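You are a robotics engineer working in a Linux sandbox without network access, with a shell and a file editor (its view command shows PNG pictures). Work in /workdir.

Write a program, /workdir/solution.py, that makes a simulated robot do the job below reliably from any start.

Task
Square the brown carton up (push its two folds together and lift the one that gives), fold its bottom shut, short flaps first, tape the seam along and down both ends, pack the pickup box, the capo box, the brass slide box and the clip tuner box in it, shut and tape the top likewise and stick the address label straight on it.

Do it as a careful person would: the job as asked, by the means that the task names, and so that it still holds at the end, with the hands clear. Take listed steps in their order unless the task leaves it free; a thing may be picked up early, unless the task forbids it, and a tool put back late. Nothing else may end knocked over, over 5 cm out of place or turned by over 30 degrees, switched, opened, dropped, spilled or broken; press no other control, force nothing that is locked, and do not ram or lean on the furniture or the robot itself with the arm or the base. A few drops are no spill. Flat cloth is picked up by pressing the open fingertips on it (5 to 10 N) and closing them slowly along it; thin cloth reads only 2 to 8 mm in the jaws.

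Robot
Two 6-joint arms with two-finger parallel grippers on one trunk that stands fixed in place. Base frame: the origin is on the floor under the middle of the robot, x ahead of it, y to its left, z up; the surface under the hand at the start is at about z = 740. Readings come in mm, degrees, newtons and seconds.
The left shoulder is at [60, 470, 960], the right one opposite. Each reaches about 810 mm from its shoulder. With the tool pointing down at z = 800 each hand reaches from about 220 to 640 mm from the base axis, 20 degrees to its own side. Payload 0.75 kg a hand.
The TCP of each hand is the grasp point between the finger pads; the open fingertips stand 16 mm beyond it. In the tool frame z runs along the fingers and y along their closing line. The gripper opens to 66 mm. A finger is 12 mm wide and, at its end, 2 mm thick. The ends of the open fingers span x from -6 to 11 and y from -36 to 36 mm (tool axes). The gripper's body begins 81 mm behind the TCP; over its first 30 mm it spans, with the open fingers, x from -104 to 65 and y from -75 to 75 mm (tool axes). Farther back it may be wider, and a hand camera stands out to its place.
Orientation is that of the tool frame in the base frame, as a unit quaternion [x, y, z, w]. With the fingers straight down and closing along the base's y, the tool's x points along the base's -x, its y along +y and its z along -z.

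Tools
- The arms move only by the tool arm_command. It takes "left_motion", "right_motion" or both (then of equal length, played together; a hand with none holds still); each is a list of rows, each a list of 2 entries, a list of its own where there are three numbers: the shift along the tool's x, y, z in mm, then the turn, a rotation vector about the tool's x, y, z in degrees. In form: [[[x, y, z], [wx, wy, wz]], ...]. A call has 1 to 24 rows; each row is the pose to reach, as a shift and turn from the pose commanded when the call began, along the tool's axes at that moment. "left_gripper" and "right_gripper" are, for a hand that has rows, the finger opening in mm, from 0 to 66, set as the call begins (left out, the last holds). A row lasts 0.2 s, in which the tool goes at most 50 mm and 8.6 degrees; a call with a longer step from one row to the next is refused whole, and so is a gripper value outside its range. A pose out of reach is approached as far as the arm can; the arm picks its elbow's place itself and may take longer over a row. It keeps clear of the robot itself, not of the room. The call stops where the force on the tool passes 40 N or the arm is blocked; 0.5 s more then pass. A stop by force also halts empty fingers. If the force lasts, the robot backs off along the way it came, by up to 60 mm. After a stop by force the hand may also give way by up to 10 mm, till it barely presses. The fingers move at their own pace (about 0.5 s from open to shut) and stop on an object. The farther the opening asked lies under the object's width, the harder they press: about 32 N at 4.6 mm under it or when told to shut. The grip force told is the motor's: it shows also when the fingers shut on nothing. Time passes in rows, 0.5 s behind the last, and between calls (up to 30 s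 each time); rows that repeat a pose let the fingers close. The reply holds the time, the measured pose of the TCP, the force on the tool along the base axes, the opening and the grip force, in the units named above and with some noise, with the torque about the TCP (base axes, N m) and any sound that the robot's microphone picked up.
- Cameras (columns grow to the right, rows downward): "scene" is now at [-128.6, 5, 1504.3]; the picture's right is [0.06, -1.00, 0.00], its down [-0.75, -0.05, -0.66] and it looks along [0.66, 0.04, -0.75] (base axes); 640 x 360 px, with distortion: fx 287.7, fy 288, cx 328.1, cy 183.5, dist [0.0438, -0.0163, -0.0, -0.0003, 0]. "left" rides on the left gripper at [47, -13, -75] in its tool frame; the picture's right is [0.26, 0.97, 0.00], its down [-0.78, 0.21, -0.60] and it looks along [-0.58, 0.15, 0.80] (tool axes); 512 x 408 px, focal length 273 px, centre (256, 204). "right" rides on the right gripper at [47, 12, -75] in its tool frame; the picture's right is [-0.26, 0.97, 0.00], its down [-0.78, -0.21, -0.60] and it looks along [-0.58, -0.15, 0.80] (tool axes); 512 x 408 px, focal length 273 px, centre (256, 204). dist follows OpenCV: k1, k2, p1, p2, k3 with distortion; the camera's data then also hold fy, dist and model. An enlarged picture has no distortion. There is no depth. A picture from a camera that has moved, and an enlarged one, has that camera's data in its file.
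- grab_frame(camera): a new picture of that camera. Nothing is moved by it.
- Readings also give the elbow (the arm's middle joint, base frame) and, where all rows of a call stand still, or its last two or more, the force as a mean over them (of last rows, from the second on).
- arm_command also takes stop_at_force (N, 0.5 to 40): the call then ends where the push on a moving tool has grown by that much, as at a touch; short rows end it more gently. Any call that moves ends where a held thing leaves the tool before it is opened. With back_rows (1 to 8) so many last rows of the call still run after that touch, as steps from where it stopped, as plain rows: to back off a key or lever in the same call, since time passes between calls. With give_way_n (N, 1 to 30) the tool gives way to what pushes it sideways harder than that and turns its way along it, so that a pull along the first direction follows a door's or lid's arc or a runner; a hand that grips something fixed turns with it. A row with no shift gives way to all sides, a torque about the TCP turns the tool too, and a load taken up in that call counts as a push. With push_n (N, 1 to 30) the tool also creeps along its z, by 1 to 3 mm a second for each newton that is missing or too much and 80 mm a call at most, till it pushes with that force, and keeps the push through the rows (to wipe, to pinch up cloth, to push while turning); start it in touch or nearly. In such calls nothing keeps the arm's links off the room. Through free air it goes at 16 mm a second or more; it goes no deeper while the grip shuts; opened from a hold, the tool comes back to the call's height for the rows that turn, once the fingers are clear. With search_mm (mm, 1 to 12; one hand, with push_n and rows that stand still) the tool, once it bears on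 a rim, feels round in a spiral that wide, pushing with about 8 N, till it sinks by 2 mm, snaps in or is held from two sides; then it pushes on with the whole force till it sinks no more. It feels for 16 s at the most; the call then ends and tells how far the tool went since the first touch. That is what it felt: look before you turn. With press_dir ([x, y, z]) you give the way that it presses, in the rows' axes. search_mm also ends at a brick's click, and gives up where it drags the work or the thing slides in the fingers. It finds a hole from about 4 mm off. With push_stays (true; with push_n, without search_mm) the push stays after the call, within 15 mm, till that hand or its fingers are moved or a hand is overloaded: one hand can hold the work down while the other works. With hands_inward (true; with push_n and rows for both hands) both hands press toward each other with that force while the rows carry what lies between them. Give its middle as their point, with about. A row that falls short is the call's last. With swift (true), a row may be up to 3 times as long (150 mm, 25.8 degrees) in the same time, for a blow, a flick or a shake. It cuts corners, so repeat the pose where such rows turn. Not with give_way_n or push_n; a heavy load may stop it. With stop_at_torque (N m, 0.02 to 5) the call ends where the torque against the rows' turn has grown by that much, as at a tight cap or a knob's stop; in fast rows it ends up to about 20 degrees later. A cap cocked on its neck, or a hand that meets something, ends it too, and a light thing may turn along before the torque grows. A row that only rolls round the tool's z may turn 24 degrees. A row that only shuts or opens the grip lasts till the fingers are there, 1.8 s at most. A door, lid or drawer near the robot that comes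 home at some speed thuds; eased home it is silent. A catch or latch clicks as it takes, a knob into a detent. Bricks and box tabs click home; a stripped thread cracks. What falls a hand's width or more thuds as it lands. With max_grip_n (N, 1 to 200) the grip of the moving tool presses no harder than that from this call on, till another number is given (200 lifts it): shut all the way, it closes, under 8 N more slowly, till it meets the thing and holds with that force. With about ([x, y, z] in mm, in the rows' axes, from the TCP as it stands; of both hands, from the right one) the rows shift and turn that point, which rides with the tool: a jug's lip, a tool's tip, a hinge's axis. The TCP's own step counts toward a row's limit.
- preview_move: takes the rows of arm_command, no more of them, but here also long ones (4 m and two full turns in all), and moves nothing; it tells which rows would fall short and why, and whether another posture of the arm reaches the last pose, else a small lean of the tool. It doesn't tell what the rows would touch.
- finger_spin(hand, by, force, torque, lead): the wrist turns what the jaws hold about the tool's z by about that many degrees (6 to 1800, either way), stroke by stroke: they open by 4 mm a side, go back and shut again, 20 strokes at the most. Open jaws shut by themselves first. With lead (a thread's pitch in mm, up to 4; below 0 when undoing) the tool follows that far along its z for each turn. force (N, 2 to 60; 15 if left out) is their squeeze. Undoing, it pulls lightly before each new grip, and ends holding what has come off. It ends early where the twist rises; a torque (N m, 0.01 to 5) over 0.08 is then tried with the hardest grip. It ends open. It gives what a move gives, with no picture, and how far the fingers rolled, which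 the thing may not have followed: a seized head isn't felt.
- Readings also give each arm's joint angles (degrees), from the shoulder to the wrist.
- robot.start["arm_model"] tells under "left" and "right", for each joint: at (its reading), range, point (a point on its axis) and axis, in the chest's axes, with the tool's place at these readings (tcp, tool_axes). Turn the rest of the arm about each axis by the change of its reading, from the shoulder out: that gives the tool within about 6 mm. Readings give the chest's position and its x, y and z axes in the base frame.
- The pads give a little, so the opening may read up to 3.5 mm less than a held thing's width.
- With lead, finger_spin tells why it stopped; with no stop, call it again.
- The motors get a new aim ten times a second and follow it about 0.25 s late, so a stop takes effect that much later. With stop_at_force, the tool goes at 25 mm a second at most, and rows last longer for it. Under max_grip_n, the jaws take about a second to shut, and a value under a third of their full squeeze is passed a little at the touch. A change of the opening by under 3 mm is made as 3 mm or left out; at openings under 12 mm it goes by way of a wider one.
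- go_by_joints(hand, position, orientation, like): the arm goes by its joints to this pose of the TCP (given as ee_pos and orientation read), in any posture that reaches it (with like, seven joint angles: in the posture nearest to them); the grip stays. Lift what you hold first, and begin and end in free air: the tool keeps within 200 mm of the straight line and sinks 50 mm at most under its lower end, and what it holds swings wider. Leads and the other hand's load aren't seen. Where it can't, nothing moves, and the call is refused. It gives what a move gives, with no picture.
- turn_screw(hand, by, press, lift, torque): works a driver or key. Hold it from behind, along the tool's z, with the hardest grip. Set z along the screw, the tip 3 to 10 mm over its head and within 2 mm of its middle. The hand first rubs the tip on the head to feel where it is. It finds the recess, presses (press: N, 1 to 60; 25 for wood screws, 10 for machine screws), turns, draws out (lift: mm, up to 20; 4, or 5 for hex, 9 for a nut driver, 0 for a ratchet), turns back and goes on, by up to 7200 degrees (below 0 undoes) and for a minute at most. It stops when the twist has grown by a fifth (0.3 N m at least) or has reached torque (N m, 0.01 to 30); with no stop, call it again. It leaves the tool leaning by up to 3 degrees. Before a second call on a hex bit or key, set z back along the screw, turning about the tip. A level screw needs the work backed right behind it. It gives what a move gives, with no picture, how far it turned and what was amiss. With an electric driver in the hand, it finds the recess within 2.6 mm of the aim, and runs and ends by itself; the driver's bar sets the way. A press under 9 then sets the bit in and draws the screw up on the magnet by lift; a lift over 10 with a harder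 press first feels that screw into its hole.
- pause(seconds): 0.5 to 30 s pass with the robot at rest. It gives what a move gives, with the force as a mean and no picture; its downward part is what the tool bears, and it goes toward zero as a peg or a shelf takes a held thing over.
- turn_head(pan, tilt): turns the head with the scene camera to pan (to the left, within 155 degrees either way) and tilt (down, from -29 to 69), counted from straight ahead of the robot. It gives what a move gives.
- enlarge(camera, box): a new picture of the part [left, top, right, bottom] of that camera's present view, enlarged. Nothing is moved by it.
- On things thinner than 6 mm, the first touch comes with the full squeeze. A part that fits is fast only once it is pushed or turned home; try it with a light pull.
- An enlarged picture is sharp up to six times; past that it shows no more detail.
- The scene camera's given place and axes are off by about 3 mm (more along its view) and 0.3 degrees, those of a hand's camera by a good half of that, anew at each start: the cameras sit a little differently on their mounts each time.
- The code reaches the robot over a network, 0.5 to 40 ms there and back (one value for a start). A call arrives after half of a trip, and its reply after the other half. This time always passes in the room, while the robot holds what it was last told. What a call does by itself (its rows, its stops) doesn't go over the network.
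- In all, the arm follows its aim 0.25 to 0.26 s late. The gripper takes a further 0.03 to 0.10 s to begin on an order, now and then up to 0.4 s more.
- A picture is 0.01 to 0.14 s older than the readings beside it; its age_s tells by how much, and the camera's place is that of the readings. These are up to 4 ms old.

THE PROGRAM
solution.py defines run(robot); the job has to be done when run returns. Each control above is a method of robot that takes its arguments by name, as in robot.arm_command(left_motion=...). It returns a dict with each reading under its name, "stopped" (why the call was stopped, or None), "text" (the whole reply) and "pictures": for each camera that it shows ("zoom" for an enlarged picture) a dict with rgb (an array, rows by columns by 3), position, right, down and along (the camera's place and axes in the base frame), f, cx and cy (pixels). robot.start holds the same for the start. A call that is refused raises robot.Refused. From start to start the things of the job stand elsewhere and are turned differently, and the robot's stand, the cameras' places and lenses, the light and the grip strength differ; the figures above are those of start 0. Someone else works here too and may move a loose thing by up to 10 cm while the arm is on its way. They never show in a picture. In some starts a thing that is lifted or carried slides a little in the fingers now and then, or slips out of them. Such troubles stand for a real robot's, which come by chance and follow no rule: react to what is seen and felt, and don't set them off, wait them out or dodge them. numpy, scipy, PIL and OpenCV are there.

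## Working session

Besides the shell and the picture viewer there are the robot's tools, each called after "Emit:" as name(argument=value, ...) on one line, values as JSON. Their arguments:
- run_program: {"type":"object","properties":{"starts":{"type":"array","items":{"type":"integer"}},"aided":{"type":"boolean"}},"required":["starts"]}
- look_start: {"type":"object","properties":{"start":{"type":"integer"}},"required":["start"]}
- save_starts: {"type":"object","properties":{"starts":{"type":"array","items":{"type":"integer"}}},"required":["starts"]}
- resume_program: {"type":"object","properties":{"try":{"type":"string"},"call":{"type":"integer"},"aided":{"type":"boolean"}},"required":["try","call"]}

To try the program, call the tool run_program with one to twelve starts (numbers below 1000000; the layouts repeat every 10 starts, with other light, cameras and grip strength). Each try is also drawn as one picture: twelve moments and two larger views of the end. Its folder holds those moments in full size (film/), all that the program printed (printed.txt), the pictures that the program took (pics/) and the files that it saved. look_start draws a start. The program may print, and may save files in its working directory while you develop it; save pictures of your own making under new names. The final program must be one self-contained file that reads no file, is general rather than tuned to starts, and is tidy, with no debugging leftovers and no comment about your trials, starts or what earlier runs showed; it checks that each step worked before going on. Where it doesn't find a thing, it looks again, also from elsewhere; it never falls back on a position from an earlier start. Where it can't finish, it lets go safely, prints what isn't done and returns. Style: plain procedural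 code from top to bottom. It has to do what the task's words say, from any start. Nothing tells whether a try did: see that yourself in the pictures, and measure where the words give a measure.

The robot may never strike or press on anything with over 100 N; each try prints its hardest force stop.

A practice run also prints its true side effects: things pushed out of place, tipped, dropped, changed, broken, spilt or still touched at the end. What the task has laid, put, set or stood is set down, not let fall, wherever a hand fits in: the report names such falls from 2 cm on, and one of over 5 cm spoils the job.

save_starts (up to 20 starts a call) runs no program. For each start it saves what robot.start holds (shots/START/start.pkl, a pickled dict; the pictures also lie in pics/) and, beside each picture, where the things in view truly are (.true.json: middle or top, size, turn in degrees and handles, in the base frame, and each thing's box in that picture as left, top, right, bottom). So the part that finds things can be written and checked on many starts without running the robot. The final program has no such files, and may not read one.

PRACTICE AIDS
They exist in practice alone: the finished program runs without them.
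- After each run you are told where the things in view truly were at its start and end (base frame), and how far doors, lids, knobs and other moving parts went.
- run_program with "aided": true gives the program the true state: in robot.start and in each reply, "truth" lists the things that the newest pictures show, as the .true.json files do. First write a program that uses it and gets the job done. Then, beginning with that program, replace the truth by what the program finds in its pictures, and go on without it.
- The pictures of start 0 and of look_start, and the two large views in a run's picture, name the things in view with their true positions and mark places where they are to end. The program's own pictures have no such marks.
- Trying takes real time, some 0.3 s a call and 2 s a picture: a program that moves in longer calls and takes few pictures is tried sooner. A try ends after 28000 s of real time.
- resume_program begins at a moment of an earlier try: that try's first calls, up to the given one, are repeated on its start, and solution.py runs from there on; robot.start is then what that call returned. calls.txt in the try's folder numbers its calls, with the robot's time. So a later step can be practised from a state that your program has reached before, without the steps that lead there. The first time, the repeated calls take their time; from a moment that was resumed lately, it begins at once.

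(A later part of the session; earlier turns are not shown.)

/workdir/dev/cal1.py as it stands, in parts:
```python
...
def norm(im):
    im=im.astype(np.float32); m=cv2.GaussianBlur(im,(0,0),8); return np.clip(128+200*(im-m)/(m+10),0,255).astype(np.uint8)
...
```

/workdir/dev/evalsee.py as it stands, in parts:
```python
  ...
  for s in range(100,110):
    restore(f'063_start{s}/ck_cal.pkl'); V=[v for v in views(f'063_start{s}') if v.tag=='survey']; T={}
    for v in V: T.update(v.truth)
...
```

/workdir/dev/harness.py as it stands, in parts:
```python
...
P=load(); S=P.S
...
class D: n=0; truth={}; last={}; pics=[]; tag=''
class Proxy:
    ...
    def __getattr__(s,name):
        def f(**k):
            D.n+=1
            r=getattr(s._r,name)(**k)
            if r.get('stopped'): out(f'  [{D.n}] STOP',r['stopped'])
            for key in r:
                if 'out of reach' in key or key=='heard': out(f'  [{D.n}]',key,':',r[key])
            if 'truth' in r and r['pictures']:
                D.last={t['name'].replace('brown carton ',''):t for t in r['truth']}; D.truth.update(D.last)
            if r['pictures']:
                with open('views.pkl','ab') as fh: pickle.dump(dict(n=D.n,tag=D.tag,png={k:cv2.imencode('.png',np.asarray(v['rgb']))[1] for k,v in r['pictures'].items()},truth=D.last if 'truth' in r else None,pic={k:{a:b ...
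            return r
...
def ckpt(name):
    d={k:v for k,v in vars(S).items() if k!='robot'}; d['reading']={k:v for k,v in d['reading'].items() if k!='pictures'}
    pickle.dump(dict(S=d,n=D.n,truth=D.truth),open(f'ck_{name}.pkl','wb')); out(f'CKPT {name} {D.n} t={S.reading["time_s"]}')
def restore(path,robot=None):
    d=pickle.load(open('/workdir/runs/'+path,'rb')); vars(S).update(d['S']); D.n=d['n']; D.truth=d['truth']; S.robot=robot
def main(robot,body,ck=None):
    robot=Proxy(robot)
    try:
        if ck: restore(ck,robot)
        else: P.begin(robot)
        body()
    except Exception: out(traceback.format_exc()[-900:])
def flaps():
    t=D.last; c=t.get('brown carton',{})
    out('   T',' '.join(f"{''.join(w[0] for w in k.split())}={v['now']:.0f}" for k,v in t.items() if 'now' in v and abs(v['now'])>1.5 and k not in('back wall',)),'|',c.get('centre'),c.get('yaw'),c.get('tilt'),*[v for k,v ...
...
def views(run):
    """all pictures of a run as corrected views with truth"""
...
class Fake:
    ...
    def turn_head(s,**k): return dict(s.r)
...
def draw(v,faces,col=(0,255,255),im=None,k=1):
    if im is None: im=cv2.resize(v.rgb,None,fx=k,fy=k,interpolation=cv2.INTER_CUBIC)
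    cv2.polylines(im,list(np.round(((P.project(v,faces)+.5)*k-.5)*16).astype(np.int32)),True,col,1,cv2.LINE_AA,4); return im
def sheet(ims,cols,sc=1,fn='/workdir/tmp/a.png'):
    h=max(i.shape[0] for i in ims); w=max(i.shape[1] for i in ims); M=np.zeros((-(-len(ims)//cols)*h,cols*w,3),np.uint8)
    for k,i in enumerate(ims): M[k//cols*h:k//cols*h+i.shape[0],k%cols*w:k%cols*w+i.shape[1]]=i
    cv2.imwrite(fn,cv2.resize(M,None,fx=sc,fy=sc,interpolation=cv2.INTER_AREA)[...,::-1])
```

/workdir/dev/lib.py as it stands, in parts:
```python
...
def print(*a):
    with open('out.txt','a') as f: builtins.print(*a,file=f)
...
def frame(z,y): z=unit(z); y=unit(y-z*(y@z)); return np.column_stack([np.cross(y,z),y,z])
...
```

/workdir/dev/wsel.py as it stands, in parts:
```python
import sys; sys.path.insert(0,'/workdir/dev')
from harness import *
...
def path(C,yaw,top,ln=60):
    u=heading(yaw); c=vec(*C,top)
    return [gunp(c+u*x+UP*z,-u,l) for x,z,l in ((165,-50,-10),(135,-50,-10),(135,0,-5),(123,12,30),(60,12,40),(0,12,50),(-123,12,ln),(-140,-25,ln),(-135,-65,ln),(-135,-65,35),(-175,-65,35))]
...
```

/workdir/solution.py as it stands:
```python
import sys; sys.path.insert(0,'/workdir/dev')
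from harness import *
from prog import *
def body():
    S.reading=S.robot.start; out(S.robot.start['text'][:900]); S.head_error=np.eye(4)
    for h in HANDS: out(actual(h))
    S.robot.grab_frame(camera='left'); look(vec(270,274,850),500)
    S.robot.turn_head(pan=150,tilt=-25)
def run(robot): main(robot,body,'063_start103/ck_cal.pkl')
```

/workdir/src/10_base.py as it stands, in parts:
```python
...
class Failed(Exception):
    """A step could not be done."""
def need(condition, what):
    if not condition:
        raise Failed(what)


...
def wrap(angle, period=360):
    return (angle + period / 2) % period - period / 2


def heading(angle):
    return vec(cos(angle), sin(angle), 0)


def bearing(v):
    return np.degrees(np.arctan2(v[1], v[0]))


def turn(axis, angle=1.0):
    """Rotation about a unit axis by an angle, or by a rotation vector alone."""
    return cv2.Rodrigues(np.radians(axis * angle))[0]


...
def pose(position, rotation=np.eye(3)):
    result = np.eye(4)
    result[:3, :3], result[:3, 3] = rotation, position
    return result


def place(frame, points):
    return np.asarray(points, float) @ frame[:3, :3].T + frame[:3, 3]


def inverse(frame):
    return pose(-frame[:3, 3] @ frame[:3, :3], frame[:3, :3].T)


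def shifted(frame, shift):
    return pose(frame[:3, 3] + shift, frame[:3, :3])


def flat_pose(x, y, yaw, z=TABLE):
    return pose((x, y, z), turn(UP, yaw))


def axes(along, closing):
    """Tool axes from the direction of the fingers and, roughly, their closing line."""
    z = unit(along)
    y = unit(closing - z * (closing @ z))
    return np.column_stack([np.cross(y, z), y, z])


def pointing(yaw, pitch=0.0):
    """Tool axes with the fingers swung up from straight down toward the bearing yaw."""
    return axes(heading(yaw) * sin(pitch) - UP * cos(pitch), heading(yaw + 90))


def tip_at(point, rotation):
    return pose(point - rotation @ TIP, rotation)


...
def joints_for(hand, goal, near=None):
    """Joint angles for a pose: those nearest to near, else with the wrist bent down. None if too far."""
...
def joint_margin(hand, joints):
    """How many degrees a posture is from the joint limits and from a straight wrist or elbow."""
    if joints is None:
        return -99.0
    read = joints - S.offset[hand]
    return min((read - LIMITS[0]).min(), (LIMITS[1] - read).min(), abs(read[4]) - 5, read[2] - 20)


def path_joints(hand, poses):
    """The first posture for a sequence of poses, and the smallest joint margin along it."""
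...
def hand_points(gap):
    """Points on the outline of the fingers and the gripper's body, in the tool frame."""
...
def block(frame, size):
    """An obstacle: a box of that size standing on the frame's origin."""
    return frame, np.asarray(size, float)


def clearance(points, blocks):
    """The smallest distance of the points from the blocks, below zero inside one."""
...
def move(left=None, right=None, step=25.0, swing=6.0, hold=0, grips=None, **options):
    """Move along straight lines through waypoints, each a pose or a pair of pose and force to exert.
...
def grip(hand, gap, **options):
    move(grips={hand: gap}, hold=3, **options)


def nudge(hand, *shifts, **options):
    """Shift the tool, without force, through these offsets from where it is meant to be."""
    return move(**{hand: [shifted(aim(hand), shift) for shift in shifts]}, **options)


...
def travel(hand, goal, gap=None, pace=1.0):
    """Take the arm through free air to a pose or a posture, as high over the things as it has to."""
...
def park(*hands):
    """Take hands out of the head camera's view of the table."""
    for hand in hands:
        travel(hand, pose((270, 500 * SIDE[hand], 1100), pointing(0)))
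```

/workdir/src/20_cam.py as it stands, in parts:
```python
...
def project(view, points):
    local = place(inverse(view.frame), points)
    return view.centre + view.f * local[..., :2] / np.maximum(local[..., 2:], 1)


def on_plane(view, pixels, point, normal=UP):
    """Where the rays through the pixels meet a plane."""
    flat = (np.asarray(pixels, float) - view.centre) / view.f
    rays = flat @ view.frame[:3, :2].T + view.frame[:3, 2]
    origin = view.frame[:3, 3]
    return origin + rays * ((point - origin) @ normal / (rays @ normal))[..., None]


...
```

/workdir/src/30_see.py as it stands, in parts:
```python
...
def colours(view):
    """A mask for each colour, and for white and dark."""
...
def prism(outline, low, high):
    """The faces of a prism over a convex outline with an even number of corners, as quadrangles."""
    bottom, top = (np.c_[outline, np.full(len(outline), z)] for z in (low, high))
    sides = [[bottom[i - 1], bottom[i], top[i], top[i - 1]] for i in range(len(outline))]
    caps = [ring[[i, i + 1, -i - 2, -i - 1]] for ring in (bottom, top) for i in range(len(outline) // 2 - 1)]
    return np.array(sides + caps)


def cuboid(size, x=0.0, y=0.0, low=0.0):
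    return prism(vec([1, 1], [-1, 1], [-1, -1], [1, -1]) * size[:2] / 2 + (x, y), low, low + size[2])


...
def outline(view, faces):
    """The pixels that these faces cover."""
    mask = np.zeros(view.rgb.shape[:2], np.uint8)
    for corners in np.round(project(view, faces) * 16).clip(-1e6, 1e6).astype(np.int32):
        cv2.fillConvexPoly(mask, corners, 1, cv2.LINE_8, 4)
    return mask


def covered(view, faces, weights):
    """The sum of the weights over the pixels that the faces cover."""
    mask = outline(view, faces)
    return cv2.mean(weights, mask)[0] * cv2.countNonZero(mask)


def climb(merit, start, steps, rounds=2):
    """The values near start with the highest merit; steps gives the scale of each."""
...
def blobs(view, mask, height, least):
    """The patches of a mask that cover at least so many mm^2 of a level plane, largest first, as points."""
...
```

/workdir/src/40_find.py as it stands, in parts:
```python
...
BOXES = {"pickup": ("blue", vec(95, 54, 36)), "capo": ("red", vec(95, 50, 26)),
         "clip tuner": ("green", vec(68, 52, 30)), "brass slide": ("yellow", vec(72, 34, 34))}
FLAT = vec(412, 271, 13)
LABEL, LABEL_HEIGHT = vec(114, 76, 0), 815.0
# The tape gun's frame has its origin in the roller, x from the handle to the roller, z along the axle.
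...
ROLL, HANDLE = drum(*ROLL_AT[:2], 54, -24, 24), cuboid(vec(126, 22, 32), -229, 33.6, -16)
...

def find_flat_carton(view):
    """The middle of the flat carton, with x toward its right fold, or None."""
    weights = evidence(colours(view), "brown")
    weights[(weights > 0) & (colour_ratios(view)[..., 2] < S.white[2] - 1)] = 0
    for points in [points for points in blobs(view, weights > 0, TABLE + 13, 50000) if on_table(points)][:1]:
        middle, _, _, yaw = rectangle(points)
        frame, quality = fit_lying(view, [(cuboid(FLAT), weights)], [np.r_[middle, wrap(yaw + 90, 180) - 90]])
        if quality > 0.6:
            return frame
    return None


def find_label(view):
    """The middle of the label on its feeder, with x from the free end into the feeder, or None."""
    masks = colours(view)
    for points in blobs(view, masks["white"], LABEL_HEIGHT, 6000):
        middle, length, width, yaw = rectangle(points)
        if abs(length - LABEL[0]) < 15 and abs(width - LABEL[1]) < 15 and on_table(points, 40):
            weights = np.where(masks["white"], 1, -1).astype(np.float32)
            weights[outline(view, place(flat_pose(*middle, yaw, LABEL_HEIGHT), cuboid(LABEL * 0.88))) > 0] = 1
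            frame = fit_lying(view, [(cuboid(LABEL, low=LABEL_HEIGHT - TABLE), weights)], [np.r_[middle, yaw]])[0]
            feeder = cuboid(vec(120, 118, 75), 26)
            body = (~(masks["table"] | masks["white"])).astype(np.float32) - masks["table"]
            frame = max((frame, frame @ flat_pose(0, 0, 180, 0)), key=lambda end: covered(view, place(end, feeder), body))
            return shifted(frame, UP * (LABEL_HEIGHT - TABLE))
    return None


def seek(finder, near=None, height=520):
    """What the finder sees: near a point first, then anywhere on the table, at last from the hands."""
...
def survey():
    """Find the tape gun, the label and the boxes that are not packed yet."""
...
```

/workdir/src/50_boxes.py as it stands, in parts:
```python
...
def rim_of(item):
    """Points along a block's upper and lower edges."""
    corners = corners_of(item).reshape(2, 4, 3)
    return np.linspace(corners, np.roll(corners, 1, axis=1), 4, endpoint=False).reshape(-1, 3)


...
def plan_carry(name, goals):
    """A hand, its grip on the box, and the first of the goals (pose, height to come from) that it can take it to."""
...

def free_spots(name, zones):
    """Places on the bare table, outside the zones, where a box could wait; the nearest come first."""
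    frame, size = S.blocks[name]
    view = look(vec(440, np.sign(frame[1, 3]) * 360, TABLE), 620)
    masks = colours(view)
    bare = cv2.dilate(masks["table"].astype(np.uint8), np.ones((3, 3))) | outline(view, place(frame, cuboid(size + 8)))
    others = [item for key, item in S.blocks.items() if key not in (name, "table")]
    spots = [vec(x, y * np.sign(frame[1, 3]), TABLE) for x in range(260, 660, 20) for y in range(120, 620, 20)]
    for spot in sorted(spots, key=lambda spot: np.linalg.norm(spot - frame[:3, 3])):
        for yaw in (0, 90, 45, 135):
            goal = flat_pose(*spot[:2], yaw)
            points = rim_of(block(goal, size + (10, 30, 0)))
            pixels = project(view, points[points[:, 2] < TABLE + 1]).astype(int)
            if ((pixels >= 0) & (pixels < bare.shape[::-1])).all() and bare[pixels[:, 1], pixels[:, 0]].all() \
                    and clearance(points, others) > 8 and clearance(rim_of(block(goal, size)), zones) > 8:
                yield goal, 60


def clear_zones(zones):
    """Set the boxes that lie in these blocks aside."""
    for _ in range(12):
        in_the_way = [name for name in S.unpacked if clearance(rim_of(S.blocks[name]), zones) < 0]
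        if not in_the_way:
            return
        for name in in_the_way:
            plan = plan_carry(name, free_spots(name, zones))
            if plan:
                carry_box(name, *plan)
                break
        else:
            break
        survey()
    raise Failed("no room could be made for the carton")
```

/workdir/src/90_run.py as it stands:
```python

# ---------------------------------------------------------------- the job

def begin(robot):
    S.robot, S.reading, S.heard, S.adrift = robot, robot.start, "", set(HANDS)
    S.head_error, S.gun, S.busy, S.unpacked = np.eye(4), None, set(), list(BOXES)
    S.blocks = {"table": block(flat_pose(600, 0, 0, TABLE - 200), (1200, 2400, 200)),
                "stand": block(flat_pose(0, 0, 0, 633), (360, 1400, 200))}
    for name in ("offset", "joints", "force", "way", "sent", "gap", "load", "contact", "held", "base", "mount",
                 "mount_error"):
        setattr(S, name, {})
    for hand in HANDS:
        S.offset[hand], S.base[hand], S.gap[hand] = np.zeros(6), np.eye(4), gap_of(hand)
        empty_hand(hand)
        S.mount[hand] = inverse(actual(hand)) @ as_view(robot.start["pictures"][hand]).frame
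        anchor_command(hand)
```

```bash
cd /workdir && python3 - <<'E'
s=open('src/50_boxes.py').read()
s=s.replace("def free_spots(name, zones):","def free_spots(name, zone):").replace("outside the zones, where","away from the zone's points, where")
s=s.replace("clearance(rim_of(block(goal, size)), zones) > 8","clearance(zone, [block(goal, size)]) > 16")
s=s.replace('''def clear_zones(zones):
    """Set the boxes that lie in these blocks aside."""''','''def clear_zone(zone):
    """Set aside the boxes that lie at these points."""''').replace("clearance(rim_of(S.blocks[name]), zones) < 0","clearance(zone, [S.blocks[name]]) < 7").replace("free_spots(name, zones))","free_spots(name, zone))")
open('src/50_boxes.py','w').write(s)

s=open('src/40_find.py').read()
a=s.index("def find_flat_carton"); b=s.index("def find_label")
s=s[:a]+s[b:]
s=s.replace("FLAT = vec(412, 271, 13)\n","")
open('src/40_find.py','w').write(s)

open('src/45_carton.py','w').write('''

# ---------------------------------------------------------------- seeing the carton

LENGTH, WIDTH, FLAP, TUBE = 240.0, 170.0, 85.0, 271.0
# Heights over the table of the flaps' hinges: standing on the open top flaps, and on the taped bottom.
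BOTTOM_UP, UPRIGHT = 187.0, 100.0
# The flaps' inward directions in the carton's frame, whose x runs along the seam.
RIGHT, BACK, LEFT, FRONT = range(4)
INWARD = np.array([-X, -Y, X, Y])


def tube_faces(angle):
    """The carton lying on a long wall, its short walls raised by an angle. The origin is in its left fold."""
    x, z = WIDTH * cos(angle), WIDTH * sin(angle) + 6
    section = vec([-2, 0], [LENGTH + 2, 0], [LENGTH + 2 + x, z], [-2 + x, z])
    return prism(section, -TUBE / 2, TUBE / 2)[..., [0, 2, 1]]


def carton_faces(rim, flaps=(0, 0, 0, 0), skew=0.0):
    """The standing carton: four walls, then its four upper flaps, folded in by these angles."""
    corners = vec([1, 1], [-1, 1], [-1, -1], [1, -1]) * (LENGTH + 4, WIDTH + 4) / 2
    corners[:, 0] += corners[:, 1] * sin(skew)
    walls = prism(corners, 0, rim)[:4]
    hinges = walls[:, [3, 2]] - UP * vec(4, 0, 4, 0)[:, None, None]
    lips = FLAP * (cos(vec(*flaps))[:, None] * UP + sin(vec(*flaps))[:, None] * INWARD)
    return np.vstack([walls, np.hstack([hinges, hinges[:, ::-1] + lips[:, None]])])


def carton_evidence(view):
    """Per pixel: 1 for what must be the carton, -1 for what cannot be it, else 0."""
    masks = colours(view)
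    weights = (masks["brown"] | masks["orange"]).astype(np.float32) - (masks["table"] | masks["white"])
    rows, columns = np.indices(weights.shape)
    pixels = project(S.backdrop, on_plane(view, np.dstack([columns, rows]), UP * TABLE)).astype(np.float32)
    doubtful = cv2.remap(S.brown_backdrop, pixels, None, cv2.INTER_NEAREST) > 0
    if S.gun is not None:
        doubtful |= outline(view, place(S.gun, np.vstack([ROLL, cuboid(vec(90, 70, 54), -25, 15, -27)]))) > 0
    weights[doubtful & (weights > 0)] = 0
    return weights


def note_backdrop():
    """Remember what is brown beside the table and on the leaflet, and find the table's front edge."""
    view = S.backdrop = look(vec(520, 0, TABLE + 60), 900)
    masks = colours(view)
    top = cv2.morphologyEx(masks["table"].astype(np.uint8), cv2.MORPH_OPEN, np.ones((5, 5)))
    points = on_plane(view, np.argwhere(top)[:, ::-1], UP * TABLE)
    points = points[(points[:, 0] < 800) & (np.abs(points[:, 1]) < 700)]
    hull = cv2.convexHull(points[:, :2].astype(np.float32))[:, 0]
    S.table_edge = np.percentile(points[:, 0], 0.5) + 10
    inside = outline(view, [np.c_[hull, np.full(len(hull), TABLE)]])
    inside[outline(view, place(S.blocks["leaflet"][0], cuboid(S.blocks["leaflet"][1] - (0, 0, 8), low=8))) > 0] = 0
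    S.brown_backdrop = cv2.dilate(((masks["brown"] | masks["orange"]) & (inside == 0)).astype(np.uint8), np.ones((3, 3)))


def fit_carton(view, faces_for, guesses):
    """The pose and shape value for which the carton's outline fits best, or None if it fits badly."""
    weights = carton_evidence(view)

    def faces(values):
        return place(flat_pose(*values[:3]), faces_for(values[3]))

    def merit(values):
        return covered(view, faces(values), weights)

    values, score = climb(merit, max(guesses, key=merit), vec(8, 8, 4, 6), 3)
    near = cv2.dilate(outline(view, faces(values)), np.ones((61, 61)))
    quality = score / max(np.count_nonzero((weights > 0) & (near > 0)), 0.4 * outline(view, faces(values)).sum(), 1)
    return (flat_pose(*values[:3]), values[3], quality) if quality > 0.9 else None


def carton_spots(view, height):
    return [points.mean(0) for points in blobs(view, carton_evidence(view) > 0, TABLE + height, 20000)[:1]]


def find_tube(view):
    """The left fold of the lying carton, with x toward the right one, and how far it is opened; or None."""
    guesses = [np.r_[on_plane(view, project(view, np.r_[spot, TABLE]), UP * (TABLE + WIDTH / 2 * sin(angle)))[:2]
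                     - heading(yaw)[:2] * (LENGTH + WIDTH * cos(angle)) / 2, yaw, angle]
               for spot in carton_spots(view, 0) for yaw in range(-150, -29, 6) for angle in range(2, 120, 11)]
    return fit_carton(view, tube_faces, guesses) if guesses else None


def find_standing(view, rim, flaps=(0, 0, 0, 0)):
    """The middle of the standing carton's footprint, with x along the seam, and its skew; or None."""
    guesses = [np.r_[spot + (x, y), yaw, 0] for spot in carton_spots(view, rim / 2 + 30)
               for yaw in range(-165, 15, 12) for x in (-30, 0, 30) for y in (-20, 0, 20)]
    return fit_carton(view, lambda skew: carton_faces(rim, flaps, skew), guesses) if guesses else None
''')

open('src/60_square.py','w').write('''

# ---------------------------------------------------------------- squaring the carton up

def blend(first, last, share):
    """A pose on the table that is that share of the way from one to another."""
    yaw = bearing(first[:, 0])
    return flat_pose(*(first[:2, 3] * (1 - share) + last[:2, 3] * share), yaw + wrap(bearing(last[:, 0]) - yaw) * share)


def see_tube():
    found = seek(find_tube, vec(430, 20, TABLE + 60))
    need(found is not None, "the carton was not found")
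    fold, angle = found[:2]
    left, right = min(0, WIDTH * cos(angle)), max(0, WIDTH * cos(angle)) + LENGTH
    S.blocks["carton"] = block(fold @ pose(X * (left + right) / 2), (right - left + 4, TUBE, WIDTH * sin(angle) + 7))
    return fold, angle


def at_folds(fold, angle, squeeze=0.0, off=vec(0, 0, 0)):
    """The left fingertips low against the left fold, the right fingers against the fold that is to rise."""
    yaw, u = bearing(fold[:, 0]), fold[:3, 0]
    left = tip_at(place(fold, vec(-4, 0, 1) + off * (-1, 1, 1)), pointing(yaw, 29 + angle / 6) @ turn(UP, -90))
    right = tip_at(place(fold, vec(LENGTH + 7 + WIDTH * cos(angle), 0, max(2, WIDTH * sin(angle) - 8)) + off),
                   pointing(yaw + 180, 5))
    return {"left": (left, u * squeeze - UP * min(squeeze, 3)), "right": (right, -u * squeeze)}


def move_both(stations, **options):
    return move(**{hand: [station[hand] for station in stations] for hand in HANDS}, **options)


def on_top_wall(hand, fold, angle, height=0.0, force=0.0):
    """A hand's open fingertips on the lying tube's upper wall, near its own end of it."""
    along, tool = (45, (0, 25)) if hand == "left" else (212, (180, 30))
    point = place(fold, (along + WIDTH * cos(angle), 0, 4 + WIDTH * sin(angle) + height))
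    return tip_at(point, pointing(bearing(fold[:, 0]) + tool[0], tool[1])), -UP * force


def fingers_at_folds(fold, angle):
    """Points that the hands take up as they come to the folds."""
    return np.vstack([place(at_folds(fold, angle, off=vec(out, 0, 0))[hand][0], hand_points(gap))
                      for hand, gap in zip(HANDS, (0, 40)) for out in (0, 12)])


def work_zone():
    """Points over the part of the table that the carton needs."""
    return vec(*[(S.work[0, 3] + x, y, TABLE + 20) for x in range(-155, 156, 31) for y in range(-222, 150, 31)])


def open_tube(fold, angle, squeeze):
    """Push the folds together, lift the one that gives and bring the tube to where it will be stood up."""
    for hand, gap in zip(HANDS, (0, 40)):
        travel(hand, at_folds(fold, angle, off=vec(12, 0, 60))[hand][0], gap)
    if np.linalg.norm(see_tube()[0][:3, 3] - fold[:3, 3]) > 45:
        return None
    move_both([at_folds(fold, angle, off=vec(12, 0, z)) for z in (12, 0)], step=12)
    move_both([at_folds(fold, angle, force) for force in (2, squeeze if angle < 20 else 4)], step=4, hold=1)
    if angle < 20:
        move_both([at_folds(fold, a, np.interp(a, (25, 40), (squeeze, 6))) for a in range(4, 41, 3)], step=5, hold=1)
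        if (lag("right") - lag("left")) @ fold[:3, 0] > 20:
            move_both([at_folds(fold, a, 6) for a in (30, 20, 10, 2)] + [at_folds(fold, 2, off=vec(12, 0, 0)),
                                                                         at_folds(fold, 2, off=vec(12, 0, 60))], step=12)
            return None
    goal = flat_pose(S.work[0, 3] + 10, -20, -80) @ pose(-X * LENGTH / 2)
    move_both([at_folds(blend(fold, goal, share), max(angle, 40) * (1 - share) + 95 * share, 4 - 2 * share)
               for share in np.linspace(0, 1, 12)], step=12, swing=3, hold=1)
    return goal


def overbend(fold):
    """Bend the tube's creases well past square, so that they spring back to square."""
    u = fold[:3, 0]
    nudge("left", -u * 40 + UP * 20, -u * 60 + UP * 200, step=30)
    move(left=[on_top_wall("left", fold, 93, height) for height in (40, 12)], grips={"left": 60})
    move(left=on_top_wall("left", fold, 93, force=6), step=6, hold=1)
    nudge("right", u * 25, u * 40 + UP * 60)
    move(right=[on_top_wall("right", fold, 93, height) for height in (40, 12)], grips={"right": 60})
    move(right=on_top_wall("right", fold, 93, force=5), step=6, hold=1)
    nudge("left", UP * 40, UP * 90 - u * 220, step=30)
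    sway_tube(fold, 93, 138)


def sway_tube(fold, start, end):
    """With the right fingers on the upper wall, lean the tube from one angle to another, and let it come back."""
    angles = np.r_[np.linspace(start, end, 8), np.linspace(end, 90, 8)]
    move(right=[on_top_wall("right", fold, angle, force=4) for angle in angles], step=14)
    move(right=on_top_wall("right", fold, 90, 50), step=8)


def square_carton():
    for squeeze in (13, 17, 21, 21, 21):
        survey()
        fold, angle = see_tube()
        if abs(angle - 90) < 5:
            return
        if angle > 70:
            travel("right", on_top_wall("right", fold, angle, 40)[0], 60)
            move(right=[on_top_wall("right", fold, angle, 10), on_top_wall("right", fold, angle, force=5)], step=8)
            sway_tube(fold, angle, 145 if angle < 90 else 35)
            continue
        fixed = [S.blocks[name] for name in ("feeder", "roll", "handle", "stand")]
        folds = [fold @ pose(Y * shift) for shift in (0, -15, 15, -30, 30)]
        fold = max(folds, key=lambda fold: min(15, clearance(fingers_at_folds(fold, angle), fixed)))
        clear_zone(np.vstack([fingers_at_folds(fold, angle), work_zone()]))
        fold = open_tube(fold, angle, squeeze)
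        if fold is not None:
            overbend(fold)
    raise Failed("the carton could not be squared up")
''')
s=open('src/90_run.py').read()
s+='''

def look_around():
    note_backdrop()
    S.work = flat_pose(max(410, S.table_edge + 158), -70, -38)
'''
open('src/90_run.py','w').write(s)
E
cat >> dev/harness.py <<'E'
def away(): S.robot.turn_head(pan=150,tilt=-25)
def replay(V):
    """make look() return the saved view whose centre is nearest to the point"""
    def look(p,h):
        return min(V,key=lambda v:np.linalg.norm(P.project(v,p)-(320,179))+300*abs(np.log(358*P.place(P.inverse(v.frame),p)[2]/v.f/h)))
    P.look=look
E
cat > dev/dry1.py <<'E'
import sys; sys.path.insert(0,'/workdir/dev')
from harness import *
from prog import *
from builtins import print
ims=[]
for s in range(100,110):
    restore(f'063_start{s}/ck_cal.pkl'); V=[v for v in views(f'063_start{s}') if v.tag=='survey']; replay(V)
    S.gun,S.busy,S.unpacked=None,set(),list(BOXES); P.park=lambda *a:None; t=time.time()
    look_around(); survey(); fold,angle=see_tube(); T={}
    for v in V: T.update(v.truth)
    c=T.get('brown carton'); print(s,'edge',round(S.table_edge),'angle',round(angle,1),c and (place(fold,X*120)-c['centre'],round(bearing(fold[:,0])-c['yaw'],1)),round(time.time()-t,1))
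    fixed = [S.blocks[name] for name in ("feeder", "roll", "handle", "stand")]
    folds = [fold @ pose(Y * shift) for shift in (0, -15, 15, -30, 30)]
    fold = max(folds, key=lambda fold: min(15, clearance(fingers_at_folds(fold, angle), fixed)))
    zone=np.vstack([fingers_at_folds(fold, angle), work_zone()]); print('  clear',clearance(fingers_at_folds(fold, angle), fixed).round(),[round(joint_margin(h,joints_for(h,at_folds(fold,2,off=vec(12,0,60))[h][0]))) for h in HANDS])
    im=V[0].rgb.copy(); draw(V[0],place(fold,tube_faces(angle)),im=im)
    for k in range(5):
      for n in [n for n in BOXES if clearance(zone,[S.blocks[n]])<7]:
        t=time.time(); pl=plan_carry(n,free_spots(n,zone))
        print('  ',n,S.blocks[n][0][:2,3],pl and (pl[0],pl[1][:3,3],pl[1][0,2].round(2),pl[2][:2,3],round(bearing(pl[2][:,0]))),round(time.time()-t,1))
        if pl: S.blocks[n]=block(pl[2],S.blocks[n][1]); draw(V[0],place(pl[2],cuboid(S.blocks[n][1])),(255,0,255),im=im); break
    ims.append(im[60:,40:600])
sheet(ims,3,.9)
E
python3 dev/dry1.py
```

```text
100 edge 298 angle 2.2 (array([ 1.5,  0. , -2. ]), np.float64(-0.2)) 0.7
  clear 47.0 [31, 31]
   brass slide [366.2 304.7] ('left', array([ 0.,  0., 29.]), np.float64(0.0), array([360., 300.]), 90) 0.1
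101 edge 234 angle 2.7 None 0.6
  clear 18.0 [29, 36]
   capo [ 450. -221.] ('right', array([ 0.,  0., 29.]), np.float64(0.0), array([ 480., -280.]), 0) 0.1
   clip tuner [ 232.9 -229.5] ('right', array([ 0.,  0., 29.]), np.float64(0.0), array([ 260., -280.]), 0) 0.1
102 edge 248 angle 2.7 (array([-0.1, -4.8, -2. ]), np.float64(-0.0)) 0.6
  clear 15.0 [36, 37]
   clip tuner [ 348.3 -275.2] ('right', array([ 0.,  0., 29.]), np.float64(0.0), array([ 340., -300.]), 0) 0.1
103 edge 244 angle 2.1 (array([-5. ,  0.3, -2. ]), np.float64(0.2)) 0.6
  clear 6.0 [31, 40]
   pickup [458.4 320.2] ('left', array([ 0.,  0., 30.]), np.float64(0.0), array([500., 320.]), 0) 0.1
   capo [ 462.  -221.1] ('right', array([ 0.,  0., 29.]), np.float64(0.0), array([ 360., -320.]), 0) 0.1
   clip tuner [ 337.  -226.7] ('right', array([ 0.,  0., 29.]), np.float64(0.0), array([ 280., -460.]), 0) 0.2
104 edge 250 angle 1.3 (array([ 3.1, -2.7, -2. ]), np.float64(0.5)) 0.7
  clear 66.0 [32, 42]
   pickup [401.5 325. ] ('left', array([ 0.,  0., 30.]), np.float64(0.0), array([440., 360.]), 90) 0.1
   capo [ 464.4 -232.4] ('right', array([ 0.,  0., 29.]), np.float64(0.0), array([ 460., -280.]), 0) 0.1
   clip tuner [ 345.6 -230.1] ('right', array([ 0.,  0., 29.]), np.float64(0.0), array([ 340., -280.]), 0) 0.1
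105 edge 299 angle 2.5 (array([ 1.8, -0.3, -2. ]), np.float64(-0.1)) 0.6
  clear 7.0 [41, 34]
   pickup [517.6 319.8] ('left', array([ 0.,  0., 30.]), np.float64(0.0), array([560., 320.]), 0) 0.1
   capo [ 518.4 -222. ] ('right', array([ 0.,  0., 29.]), np.float64(0.0), array([ 520., -480.]), 0) 0.2
106 edge 251 angle 2.7 (array([ 1.9,  1.5, -2. ]), np.float64(0.0)) 0.6
  clear 52.0 [35, 39]
   pickup [510. 317.] ('left', array([ 0.,  0., 30.]), np.float64(0.0), array([580., 320.]), 90) 0.1
   capo [ 406.4 -224.8] ('right', array([ 0.,  0., 29.]), np.float64(0.0), array([ 420., -280.]), 0) 0.1
   clip tuner [ 306.9 -238.8] ('right', array([ 0.,  0., 29.]), np.float64(0.0), array([ 300., -280.]), 0) 0.1
107 edge 231 angle 2.2 (array([ 1.6, -5.1, -2. ]), np.float64(-0.2)) 0.7
  clear 5.0 [34, 43]
   pickup [316.4 400.8] ('left', array([ 0.,  0., 30.]), np.float64(0.0), array([300., 400.]), 45) 0.0
   capo [ 415.9 -226. ] ('right', array([ 0.,  0., 29.]), np.float64(0.0), array([ 320., -320.]), 0) 0.1
   clip tuner [ 290.8 -231.4] ('right', array([ 0.,  0., 29.]), np.float64(0.0), array([ 320., -480.]), 90) 0.2
   brass slide [386.8 289.4] ('left', array([ 0.,  0., 29.]), np.float64(0.0), array([420., 320.]), 90) 0.1
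108 edge 235 angle -0.9 (array([ 8.9, -0.9, -2. ]), np.float64(0.7)) 0.7
  clear 3.0 [29, 40]
   pickup [368.  319.1] ('left', array([ 0.,  0., 30.]), np.float64(0.0), array([420., 320.]), 0) 0.1
   capo [ 368.6 -220.3] ('right', array([ 0.,  0., 29.]), np.float64(0.0), array([ 540., -280.]), 0) 0.2
   clip tuner [ 241.6 -225. ] ('right', array([ 0.,  0., 29.]), np.float64(0.0), array([ 280., -280.]), 0) 0.1
109 edge 242 angle 2.1 (array([-6.4,  0.6, -2. ]), np.float64(0.7)) 0.7
  clear 30.0 [32, 42]
   pickup [416.4 334.8] ('left', array([ 0.,  0., 30.]), np.float64(0.0), array([420., 400.]), 0) 0.1
   capo [ 500.  -227.5] ('right', array([-26.6,   0. ,  29. ]), np.float64(0.0), array([ 460., -280.]), 0) 0.1
   clip tuner [ 305.7 -243.9] ('right', array([ 0.,  0., 29.]), np.float64(0.0), array([ 300., -280.]), 0) 0.1
```

View /workdir/tmp/a.png

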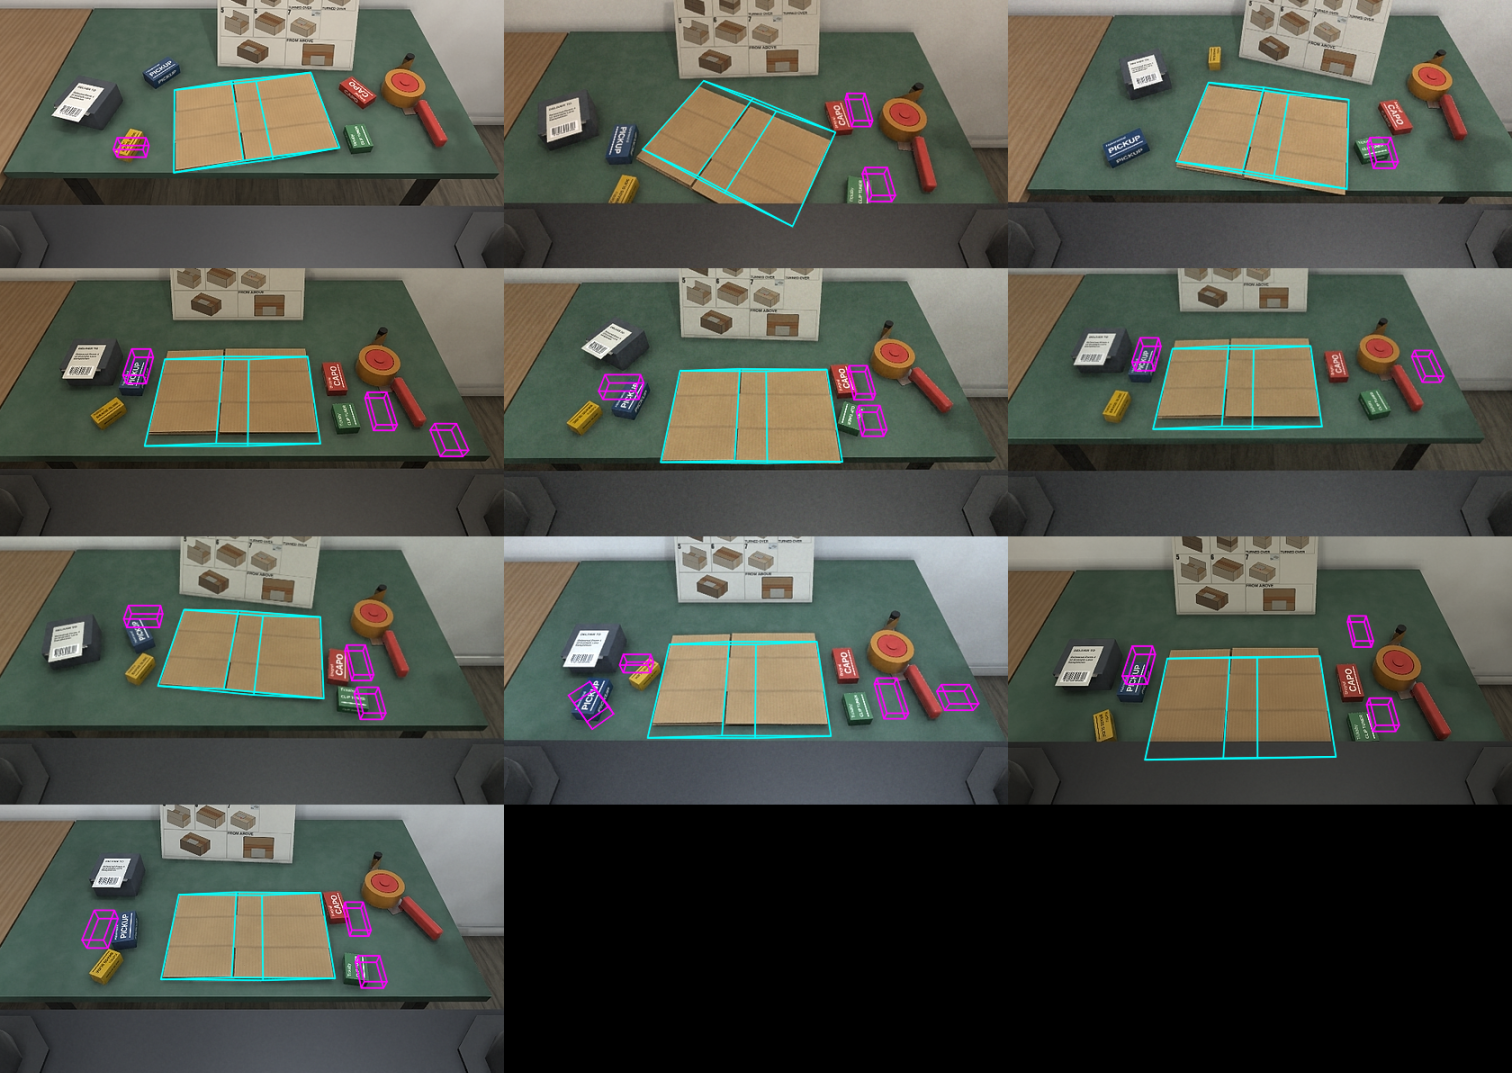

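```bash
cd /workdir && python3 - <<'E'
s=open('src/45_carton.py').read()
s=s.replace('''    S.table_edge = np.percentile(points[:, 0], 0.5) + 10
''','''    S.table_edge = next(x for x in range(100, 800, 4) if cv2.pointPolygonTest(hull, (x, -50), False) > 0) + 12
''')
s+='''

def see_standing(rim, flaps=(0, 0, 0, 0)):
    """The standing carton's frame at the height of its hinges, or None."""
    found = find_standing(look(vec(S.work[0, 3], -40, TABLE + rim / 2 + 40), 480), rim, flaps)
    if found is None:
        return None
    S.blocks["carton"] = block(found[0], (LENGTH + 6, WIDTH + 6, rim + FLAP * cos(min(*flaps, 90)) + 2))
    S.skew = found[1]
    return found[0] @ pose(UP * rim)
'''
open('src/45_carton.py','w').write(s)

s=open('src/60_square.py').read()
s=s.replace('''def open_tube(fold, angle, squeeze):
    """Push the folds together, lift the one that gives and bring the tube to where it will be stood up."""
''','''def open_tube(seen, shift, angle, squeeze):
    """Push the folds together, lift the one that gives and bring the tube to where it will be stood up."""
    fold = seen @ pose(Y * shift)
''')
s=s.replace("np.linalg.norm(see_tube()[0][:3, 3] - fold[:3, 3]) > 45","np.linalg.norm(see_tube()[0][:3, 3] - seen[:3, 3]) > 12")
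s=s.replace('''        folds = [fold @ pose(Y * shift) for shift in (0, -15, 15, -30, 30)]
        fold = max(folds, key=lambda fold: min(15, clearance(fingers_at_folds(fold, angle), fixed)))
        clear_zone(np.vstack([fingers_at_folds(fold, angle), work_zone()]))
        fold = open_tube(fold, angle, squeeze)
''','''        fingers = {shift: fingers_at_folds(fold @ pose(Y * shift), angle) for shift in (0, -15, 15, -32, 32)}
        shift = max(fingers, key=lambda shift: min(15, clearance(fingers[shift], fixed)))
        clear_zone(np.vstack([fingers[shift], work_zone()]))
        fold = open_tube(fold, shift, angle, squeeze)
''')
s=s.replace("flat_pose(S.work[0, 3] + 10, -20, -80) @ pose(-X * LENGTH / 2)","flat_pose(S.work[0, 3] + 10, -20, -80) @ pose((-LENGTH / 2, shift, 0))")
s=s.replace("    return goal\n","    return goal @ pose(-Y * shift)\n")
s+='''

def best_way_round(hand, poses):
    """The poses, or all of them rolled by half a turn if that suits the arm better."""
    rolled = [tool @ pose(0, turn(UP, 180)) for tool in poses]
    return max((poses, rolled), key=lambda way: path_joints(hand, way)[1])


def stand_carton():
    """Take the lying tube by its upper bottom flap and stand it, bottom up, at the work place."""
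    for _ in range(3):
        fold, angle = see_tube()
        held = pose((WIDTH * cos(angle) - 25, 24 - TUBE, WIDTH + 4), axes(heading(50), UP))
        lying, standing = fold @ pose((LENGTH / 2, TUBE / 2, 0)), S.work @ pose(-Y * (WIDTH / 2 + 2))
        turned = flat_pose(*place(S.work, 0 * X)[:2], bearing(fold[:, 0])) @ pose(-Y * (WIDTH / 2 + 2))
        way = [lying @ held @ pose(-UP * 65), lying @ held]
        way += [blend(lying, turned, sin(tilt)) @ pose(UP * 12, turn(X, -tilt)) @ held for tilt in range(0, 91, 10)]
        way += [blend(turned, standing, share) @ pose(UP * 12, turn(X, -90)) @ held for share in (0.33, 0.67, 1)]
        way += [standing @ pose(-UP, turn(X, -90)) @ held @ pose(-UP * back) for back in (0, 75)]
        way = best_way_round("left", way)
        travel("left", way[0], 60)
        if np.linalg.norm(see_tube()[0][:3, 3] - fold[:3, 3]) < 12:
            move(left=way[1], step=15)
            grip("left", 0)
            move(left=way[2:-2], step=15, swing=5)
            move(left=way[-2], step=5, hold=1)
            grip("left", 50)
            move(left=way[-1], step=15)
            S.blocks["carton"] = block(S.work, (LENGTH, WIDTH, TUBE))
        park("left")
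        if see_standing(BOTTOM_UP) is not None:
            return
    raise Failed("the carton could not be stood on its top")
'''
open('src/60_square.py','w').write(s)

open('src/65_flaps.py','w').write('''

# ---------------------------------------------------------------- folding the flaps

def at(frame, tool, force=np.zeros(3)):
    """A waypoint that is given in a frame of the carton."""
    return frame @ tool, frame[:3, :3] @ force


def folded(flap, angle):
    """The direction from a flap's hinge to its edge."""
    return UP * cos(angle) + INWARD[flap] * sin(angle)


def short_flap_ramp(flap, angle):
    """Shut fingers whose sloping side bears on a short flap's edge, so that pressing down folds it in."""
    lean = np.interp(angle, (40, 100), (48, 0))
    side = max(angle, lean + 22)
    rotation = axes(Y * 0.45 - folded(flap, lean) * 0.89, folded(flap, lean + 90) * -INWARD[flap][0])
    hinge = vec(0, 25, -4) - INWARD[flap] * 119
    return tip_at(hinge + FLAP * folded(flap, angle) - 28 * folded(flap, side) - 3 * folded(flap, side + 90), rotation)


def fold_short_flap(top, flap, start=0):
    first = short_flap_ramp(flap, start)
    travel("right", top @ shifted(first, vec(0, -40, 70)), 0)
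    move(right=[top @ shifted(first, UP * z) for z in (25, 8)], step=15)
    stopped = move(right=[at(top, short_flap_ramp(flap, angle), INWARD[flap] * 1.5 - UP * 4)
                          for angle in range(start, 121, 5)], step=8, hold=1)
    nudge("right", UP * 60, UP * 160 - top[:3, 1] * 50, step=20)
    return stopped


def short_flap_hold(height, back=0):
    """Open fingers that hold both short flaps down, clear of the front flap's way."""
    rotation = axes(Y * 0.22 - folded(RIGHT, 38) * 0.975, -folded(RIGHT, 128))
    rotation = rotation if rotation[1, 0] < 0 else rotation @ turn(UP, 180)
    return tip_at(vec(62 - back, 48, height - 4) + 34.5 * folded(RIGHT, 128), rotation)


def front_flap_ramp(angle):
    """Shut fingers that ride on the front flap's edge at first and end with their tips on the flap."""
    rotation = pointing(115, np.interp(angle, (30, 90), (95, 42)))
    past = np.interp(angle, (45, 65), (25, -20))
    along = rotation @ vec(-sin(12), 0, cos(12)) if past > 0 else folded(FRONT, angle)
    return tip_at(vec(72, -WIDTH / 2, 0) + FLAP * folded(FRONT, angle) + along * past - rotation[:, 0] * 7, rotation)


def back_flap_sweep(angle):
    """Open fingers astride the back flap; when it is down, one rests on each long flap."""
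    return tip_at(vec(-60, WIDTH / 2 - 25, 2) + 60 * folded(BACK, angle), pointing(0, 45))


def fold_long_flaps(top):
    """Hold the short flaps down, fold the front flap over them, then the back one. The left hand keeps them shut."""
    travel("right", top @ shifted(front_flap_ramp(0), vec(0, -25, 45)), 0)
    travel("left", top @ short_flap_hold(130, 40), 66)
    move(left=[top @ short_flap_hold(*where) for where in ((105, 25), (70, 5), (35, 0))]
         + [at(top, short_flap_hold(0), -UP * 4)], step=10)
    ramp = [at(top, front_flap_ramp(angle), Y * 1.5 - UP * 5) for angle in range(0, 91, 5)]
    move(right=[top @ shifted(front_flap_ramp(0), UP * z) for z in (25, 8)] + ramp[:8], step=8, hold=1)
    move(left=[top @ short_flap_hold(*where) for where in ((50, 0), (110, 25), (170, 120))], step=20)
    move(right=ramp[8:] + [at(top, front_flap_ramp(90), -UP * 7)], step=8, hold=1)
    move(left=[top @ shifted(back_flap_sweep(0), vec(-20, 15, z)) for z in (110, 60)], grips={"left": 50})
    move(left=[top @ shifted(back_flap_sweep(0), Y * 12)]
         + [at(top, back_flap_sweep(angle), -UP * angle / 10) for angle in range(0, 91, 10)], step=8, hold=1)
    S.busy.add("left")
    S.blocks["carton"] = block(flat_pose(*top[:2, 3], bearing(top[:, 0])), (LENGTH + 6, WIDTH + 6, top[2, 3] - TABLE + 5))
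    nudge("right", UP * 50, UP * 120 - top[:3, 1] * 100)


def shut_flaps(rim):
    top = see_standing(rim)
    fold_short_flap(top, LEFT)
    park("right")
    top = see_standing(rim, (0, 0, 60, 0))
    fold_short_flap(top, RIGHT)
    park("right")
    top = see_standing(rim, (60, 0, 60, 0))
    fold_long_flaps(top)
''')
E
python3 - <<'E'
import sys; sys.path.insert(0,'/workdir/dev')
from harness import *
from prog import *
from builtins import print
for fl in (RIGHT,LEFT):
    d=INWARD[fl]; sl=Y*.45; sg=np.sign(np.cross(d,-UP)@-sl); print(fl,sg,-INWARD[fl][0], short_flap_ramp(fl,0)[:3,0])
print(short_flap_hold(0)[:3,:3]*100)
E
grep -h "ramp(" runs/03[678]_start0/solution.py; tail -n +3 runs/042_start0/solution.py | head -20; grep -h " T " runs/042_start0/out.txt | tail -4;  grep -h " T " runs/045_start0/out.txt | head -6
```

```text
0 1.0 1.0 [ 0.3 -0.9 -0.3]
2 -1.0 -1.0 [-0.3 -0.9 -0.3]
[[ 13.6 -78.8  60.1]
 [-97.5  -0.   22. ]
 [-17.3 -61.6 -76.9]]
    C,u,v=geo(); ramp('right',C+119*u+25*v,-np.cross(v,up),v*.45,120,look); ckpt('one')
    C,u,v=geo(); ramp('right',C-119*u+25*v,np.cross(v,up),v*.45,120,look)
def look(): zoom(A(430,-90,940),200); flaps()
def run(robot):
    init(robot,'/workdir/runs/041_start0/ck_front.pkl'); look()
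    C,u,v=geo(); ramp('left',C+85*v-50*u+4*up,-np.cross(up,u),u*.65,90,look,V=6,stops=(20,40,60))
    move(right=[sh('right',up*100-v*20),sh('right',up*130-v*150+u*100)],step=15); look(); ckpt('long')
    C,u,v=geo(); yaw=T('brown carton')['yaw']
    def hold(z): return tip(C-70*u+up*(z+6),tool(yaw,40))
    P,Q=plan('left',[hold(z) for z in (90,0)],flip=False)
    jmove('left',[Q[0]],lg=66); goto(left=P[0]); off=g.cmd['left'][0]-P[0][0]-3*up; look()
    move(left=lean('left',(P[1][0]+off,P[1][1]),-9*up),step=10,hold=1); rep('',['left']); look(); ckpt('shut')
   T rbf=99 bbf=28 rw=88 fbf=84 lbf=90 btf=-2 | [353.0, -197.0, 876.0] -36.0 90
   T bbf=27 lbf=89 rbf=88 fbf=52 rw=88 | [348.0, -197.0, 876.0] -37.0 90
   T lbf=89 fbf=52 bbf=27 rbf=88 rw=88 ftf=2 | [348.0, -197.0, 876.0] -37.0 90
   T lbf=89 fbf=75 bbf=37 rbf=88 rw=89 | [355.0, -185.0, 876.0] -39.0 90
   T bbf=27 lbf=89 rbf=88 fbf=52 rw=88 | [348.0, -197.0, 876.0] -37.0 90
   T rbf=90 fbf=90 rw=88 bbf=27 lbf=90 ftf=-8 | [358.0, -185.0, 876.0] -37.0 90
   T rbf=90 fbf=90 lbf=90 bbf=27 rw=88 ftf=-8 | [358.0, -184.0, 876.0] -37.0 90
   T rbf=90 lbf=90 fbf=90 bbf=50 rw=88 ftf=-8 | [358.0, -184.0, 876.0] -37.0 90
   T lbf=90 rbf=90 fbf=90 bbf=89 rw=88 | [358.0, -184.0, 876.0] -37.0 90
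   T lbf=90 bbf=90 fbf=90 rbf=90 btf=4 ftf=-2 | [351.0, -190.0, 876.0] -37.0 90
```

```bash
cd /workdir && python3 - <<'E'
s=open('src/65_flaps.py').read()
s=s.replace("fold_short_flap(top, LEFT)","fold_short_flap(top, XX)").replace("fold_short_flap(top, RIGHT)","fold_short_flap(top, LEFT)").replace("XX","RIGHT").replace("(0, 0, 60, 0)","(60, 0, 0, 0)")
open('src/65_flaps.py','w').write(s)
E
cat >> dev/harness.py <<'E'
def brief(x):
    if isinstance(x,np.ndarray) and x.shape==(4,4): return f'({x[0,3]:.0f},{x[1,3]:.0f},{x[2,3]:.0f}|{P.bearing(x[:,0]):.1f})'
    if isinstance(x,(tuple,list)): return '['+' '.join(map(brief,x[:6]))+']'
    if isinstance(x,np.ndarray): return str(x) if x.size<7 else '..'
    if isinstance(x,float): return f'{x:.2f}'
    return '..' if isinstance(x,types.SimpleNamespace) or callable(x) or isinstance(x,types.GeneratorType) else str(x)
def spy(*names,after=None,pic=None):
    for name in names:
        def w(*a,_f=getattr(P,name),_n=name,**k):
            r=_f(*a,**k); out(f'[{D.n}] {_n}',*map(brief,a),'->',brief(r))
            if after: after()
            return r
        setattr(P,name,w)
def peek(p=None,h=420):
    D.tag='peek'; P.look(P.vec(S.work[0,3],-40,860) if p is None else P.vec(*p),h); D.tag=''; flaps()
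def steps(*names):
    for n in names:
        f,*a=n if isinstance(n,tuple) else (n,)
        getattr(P,f)(*a); ckpt(f+''.join(str(int(x)) for x in a))
E
cat > solution.py <<'E'
import sys; sys.path.insert(0,'/workdir/dev')
from harness import *
from prog import *
def body():
    spy('see_tube','see_standing',after=flaps); spy('carry_box','fit_carton'); spy('open_tube','fold_long_flaps',after=peek)
    try: steps('calibrate','look_around','square_carton','stand_carton',('shut_flaps',BOTTOM_UP))
    finally: away()
def run(robot): main(robot,body)
E
```

```text
(no output)
```

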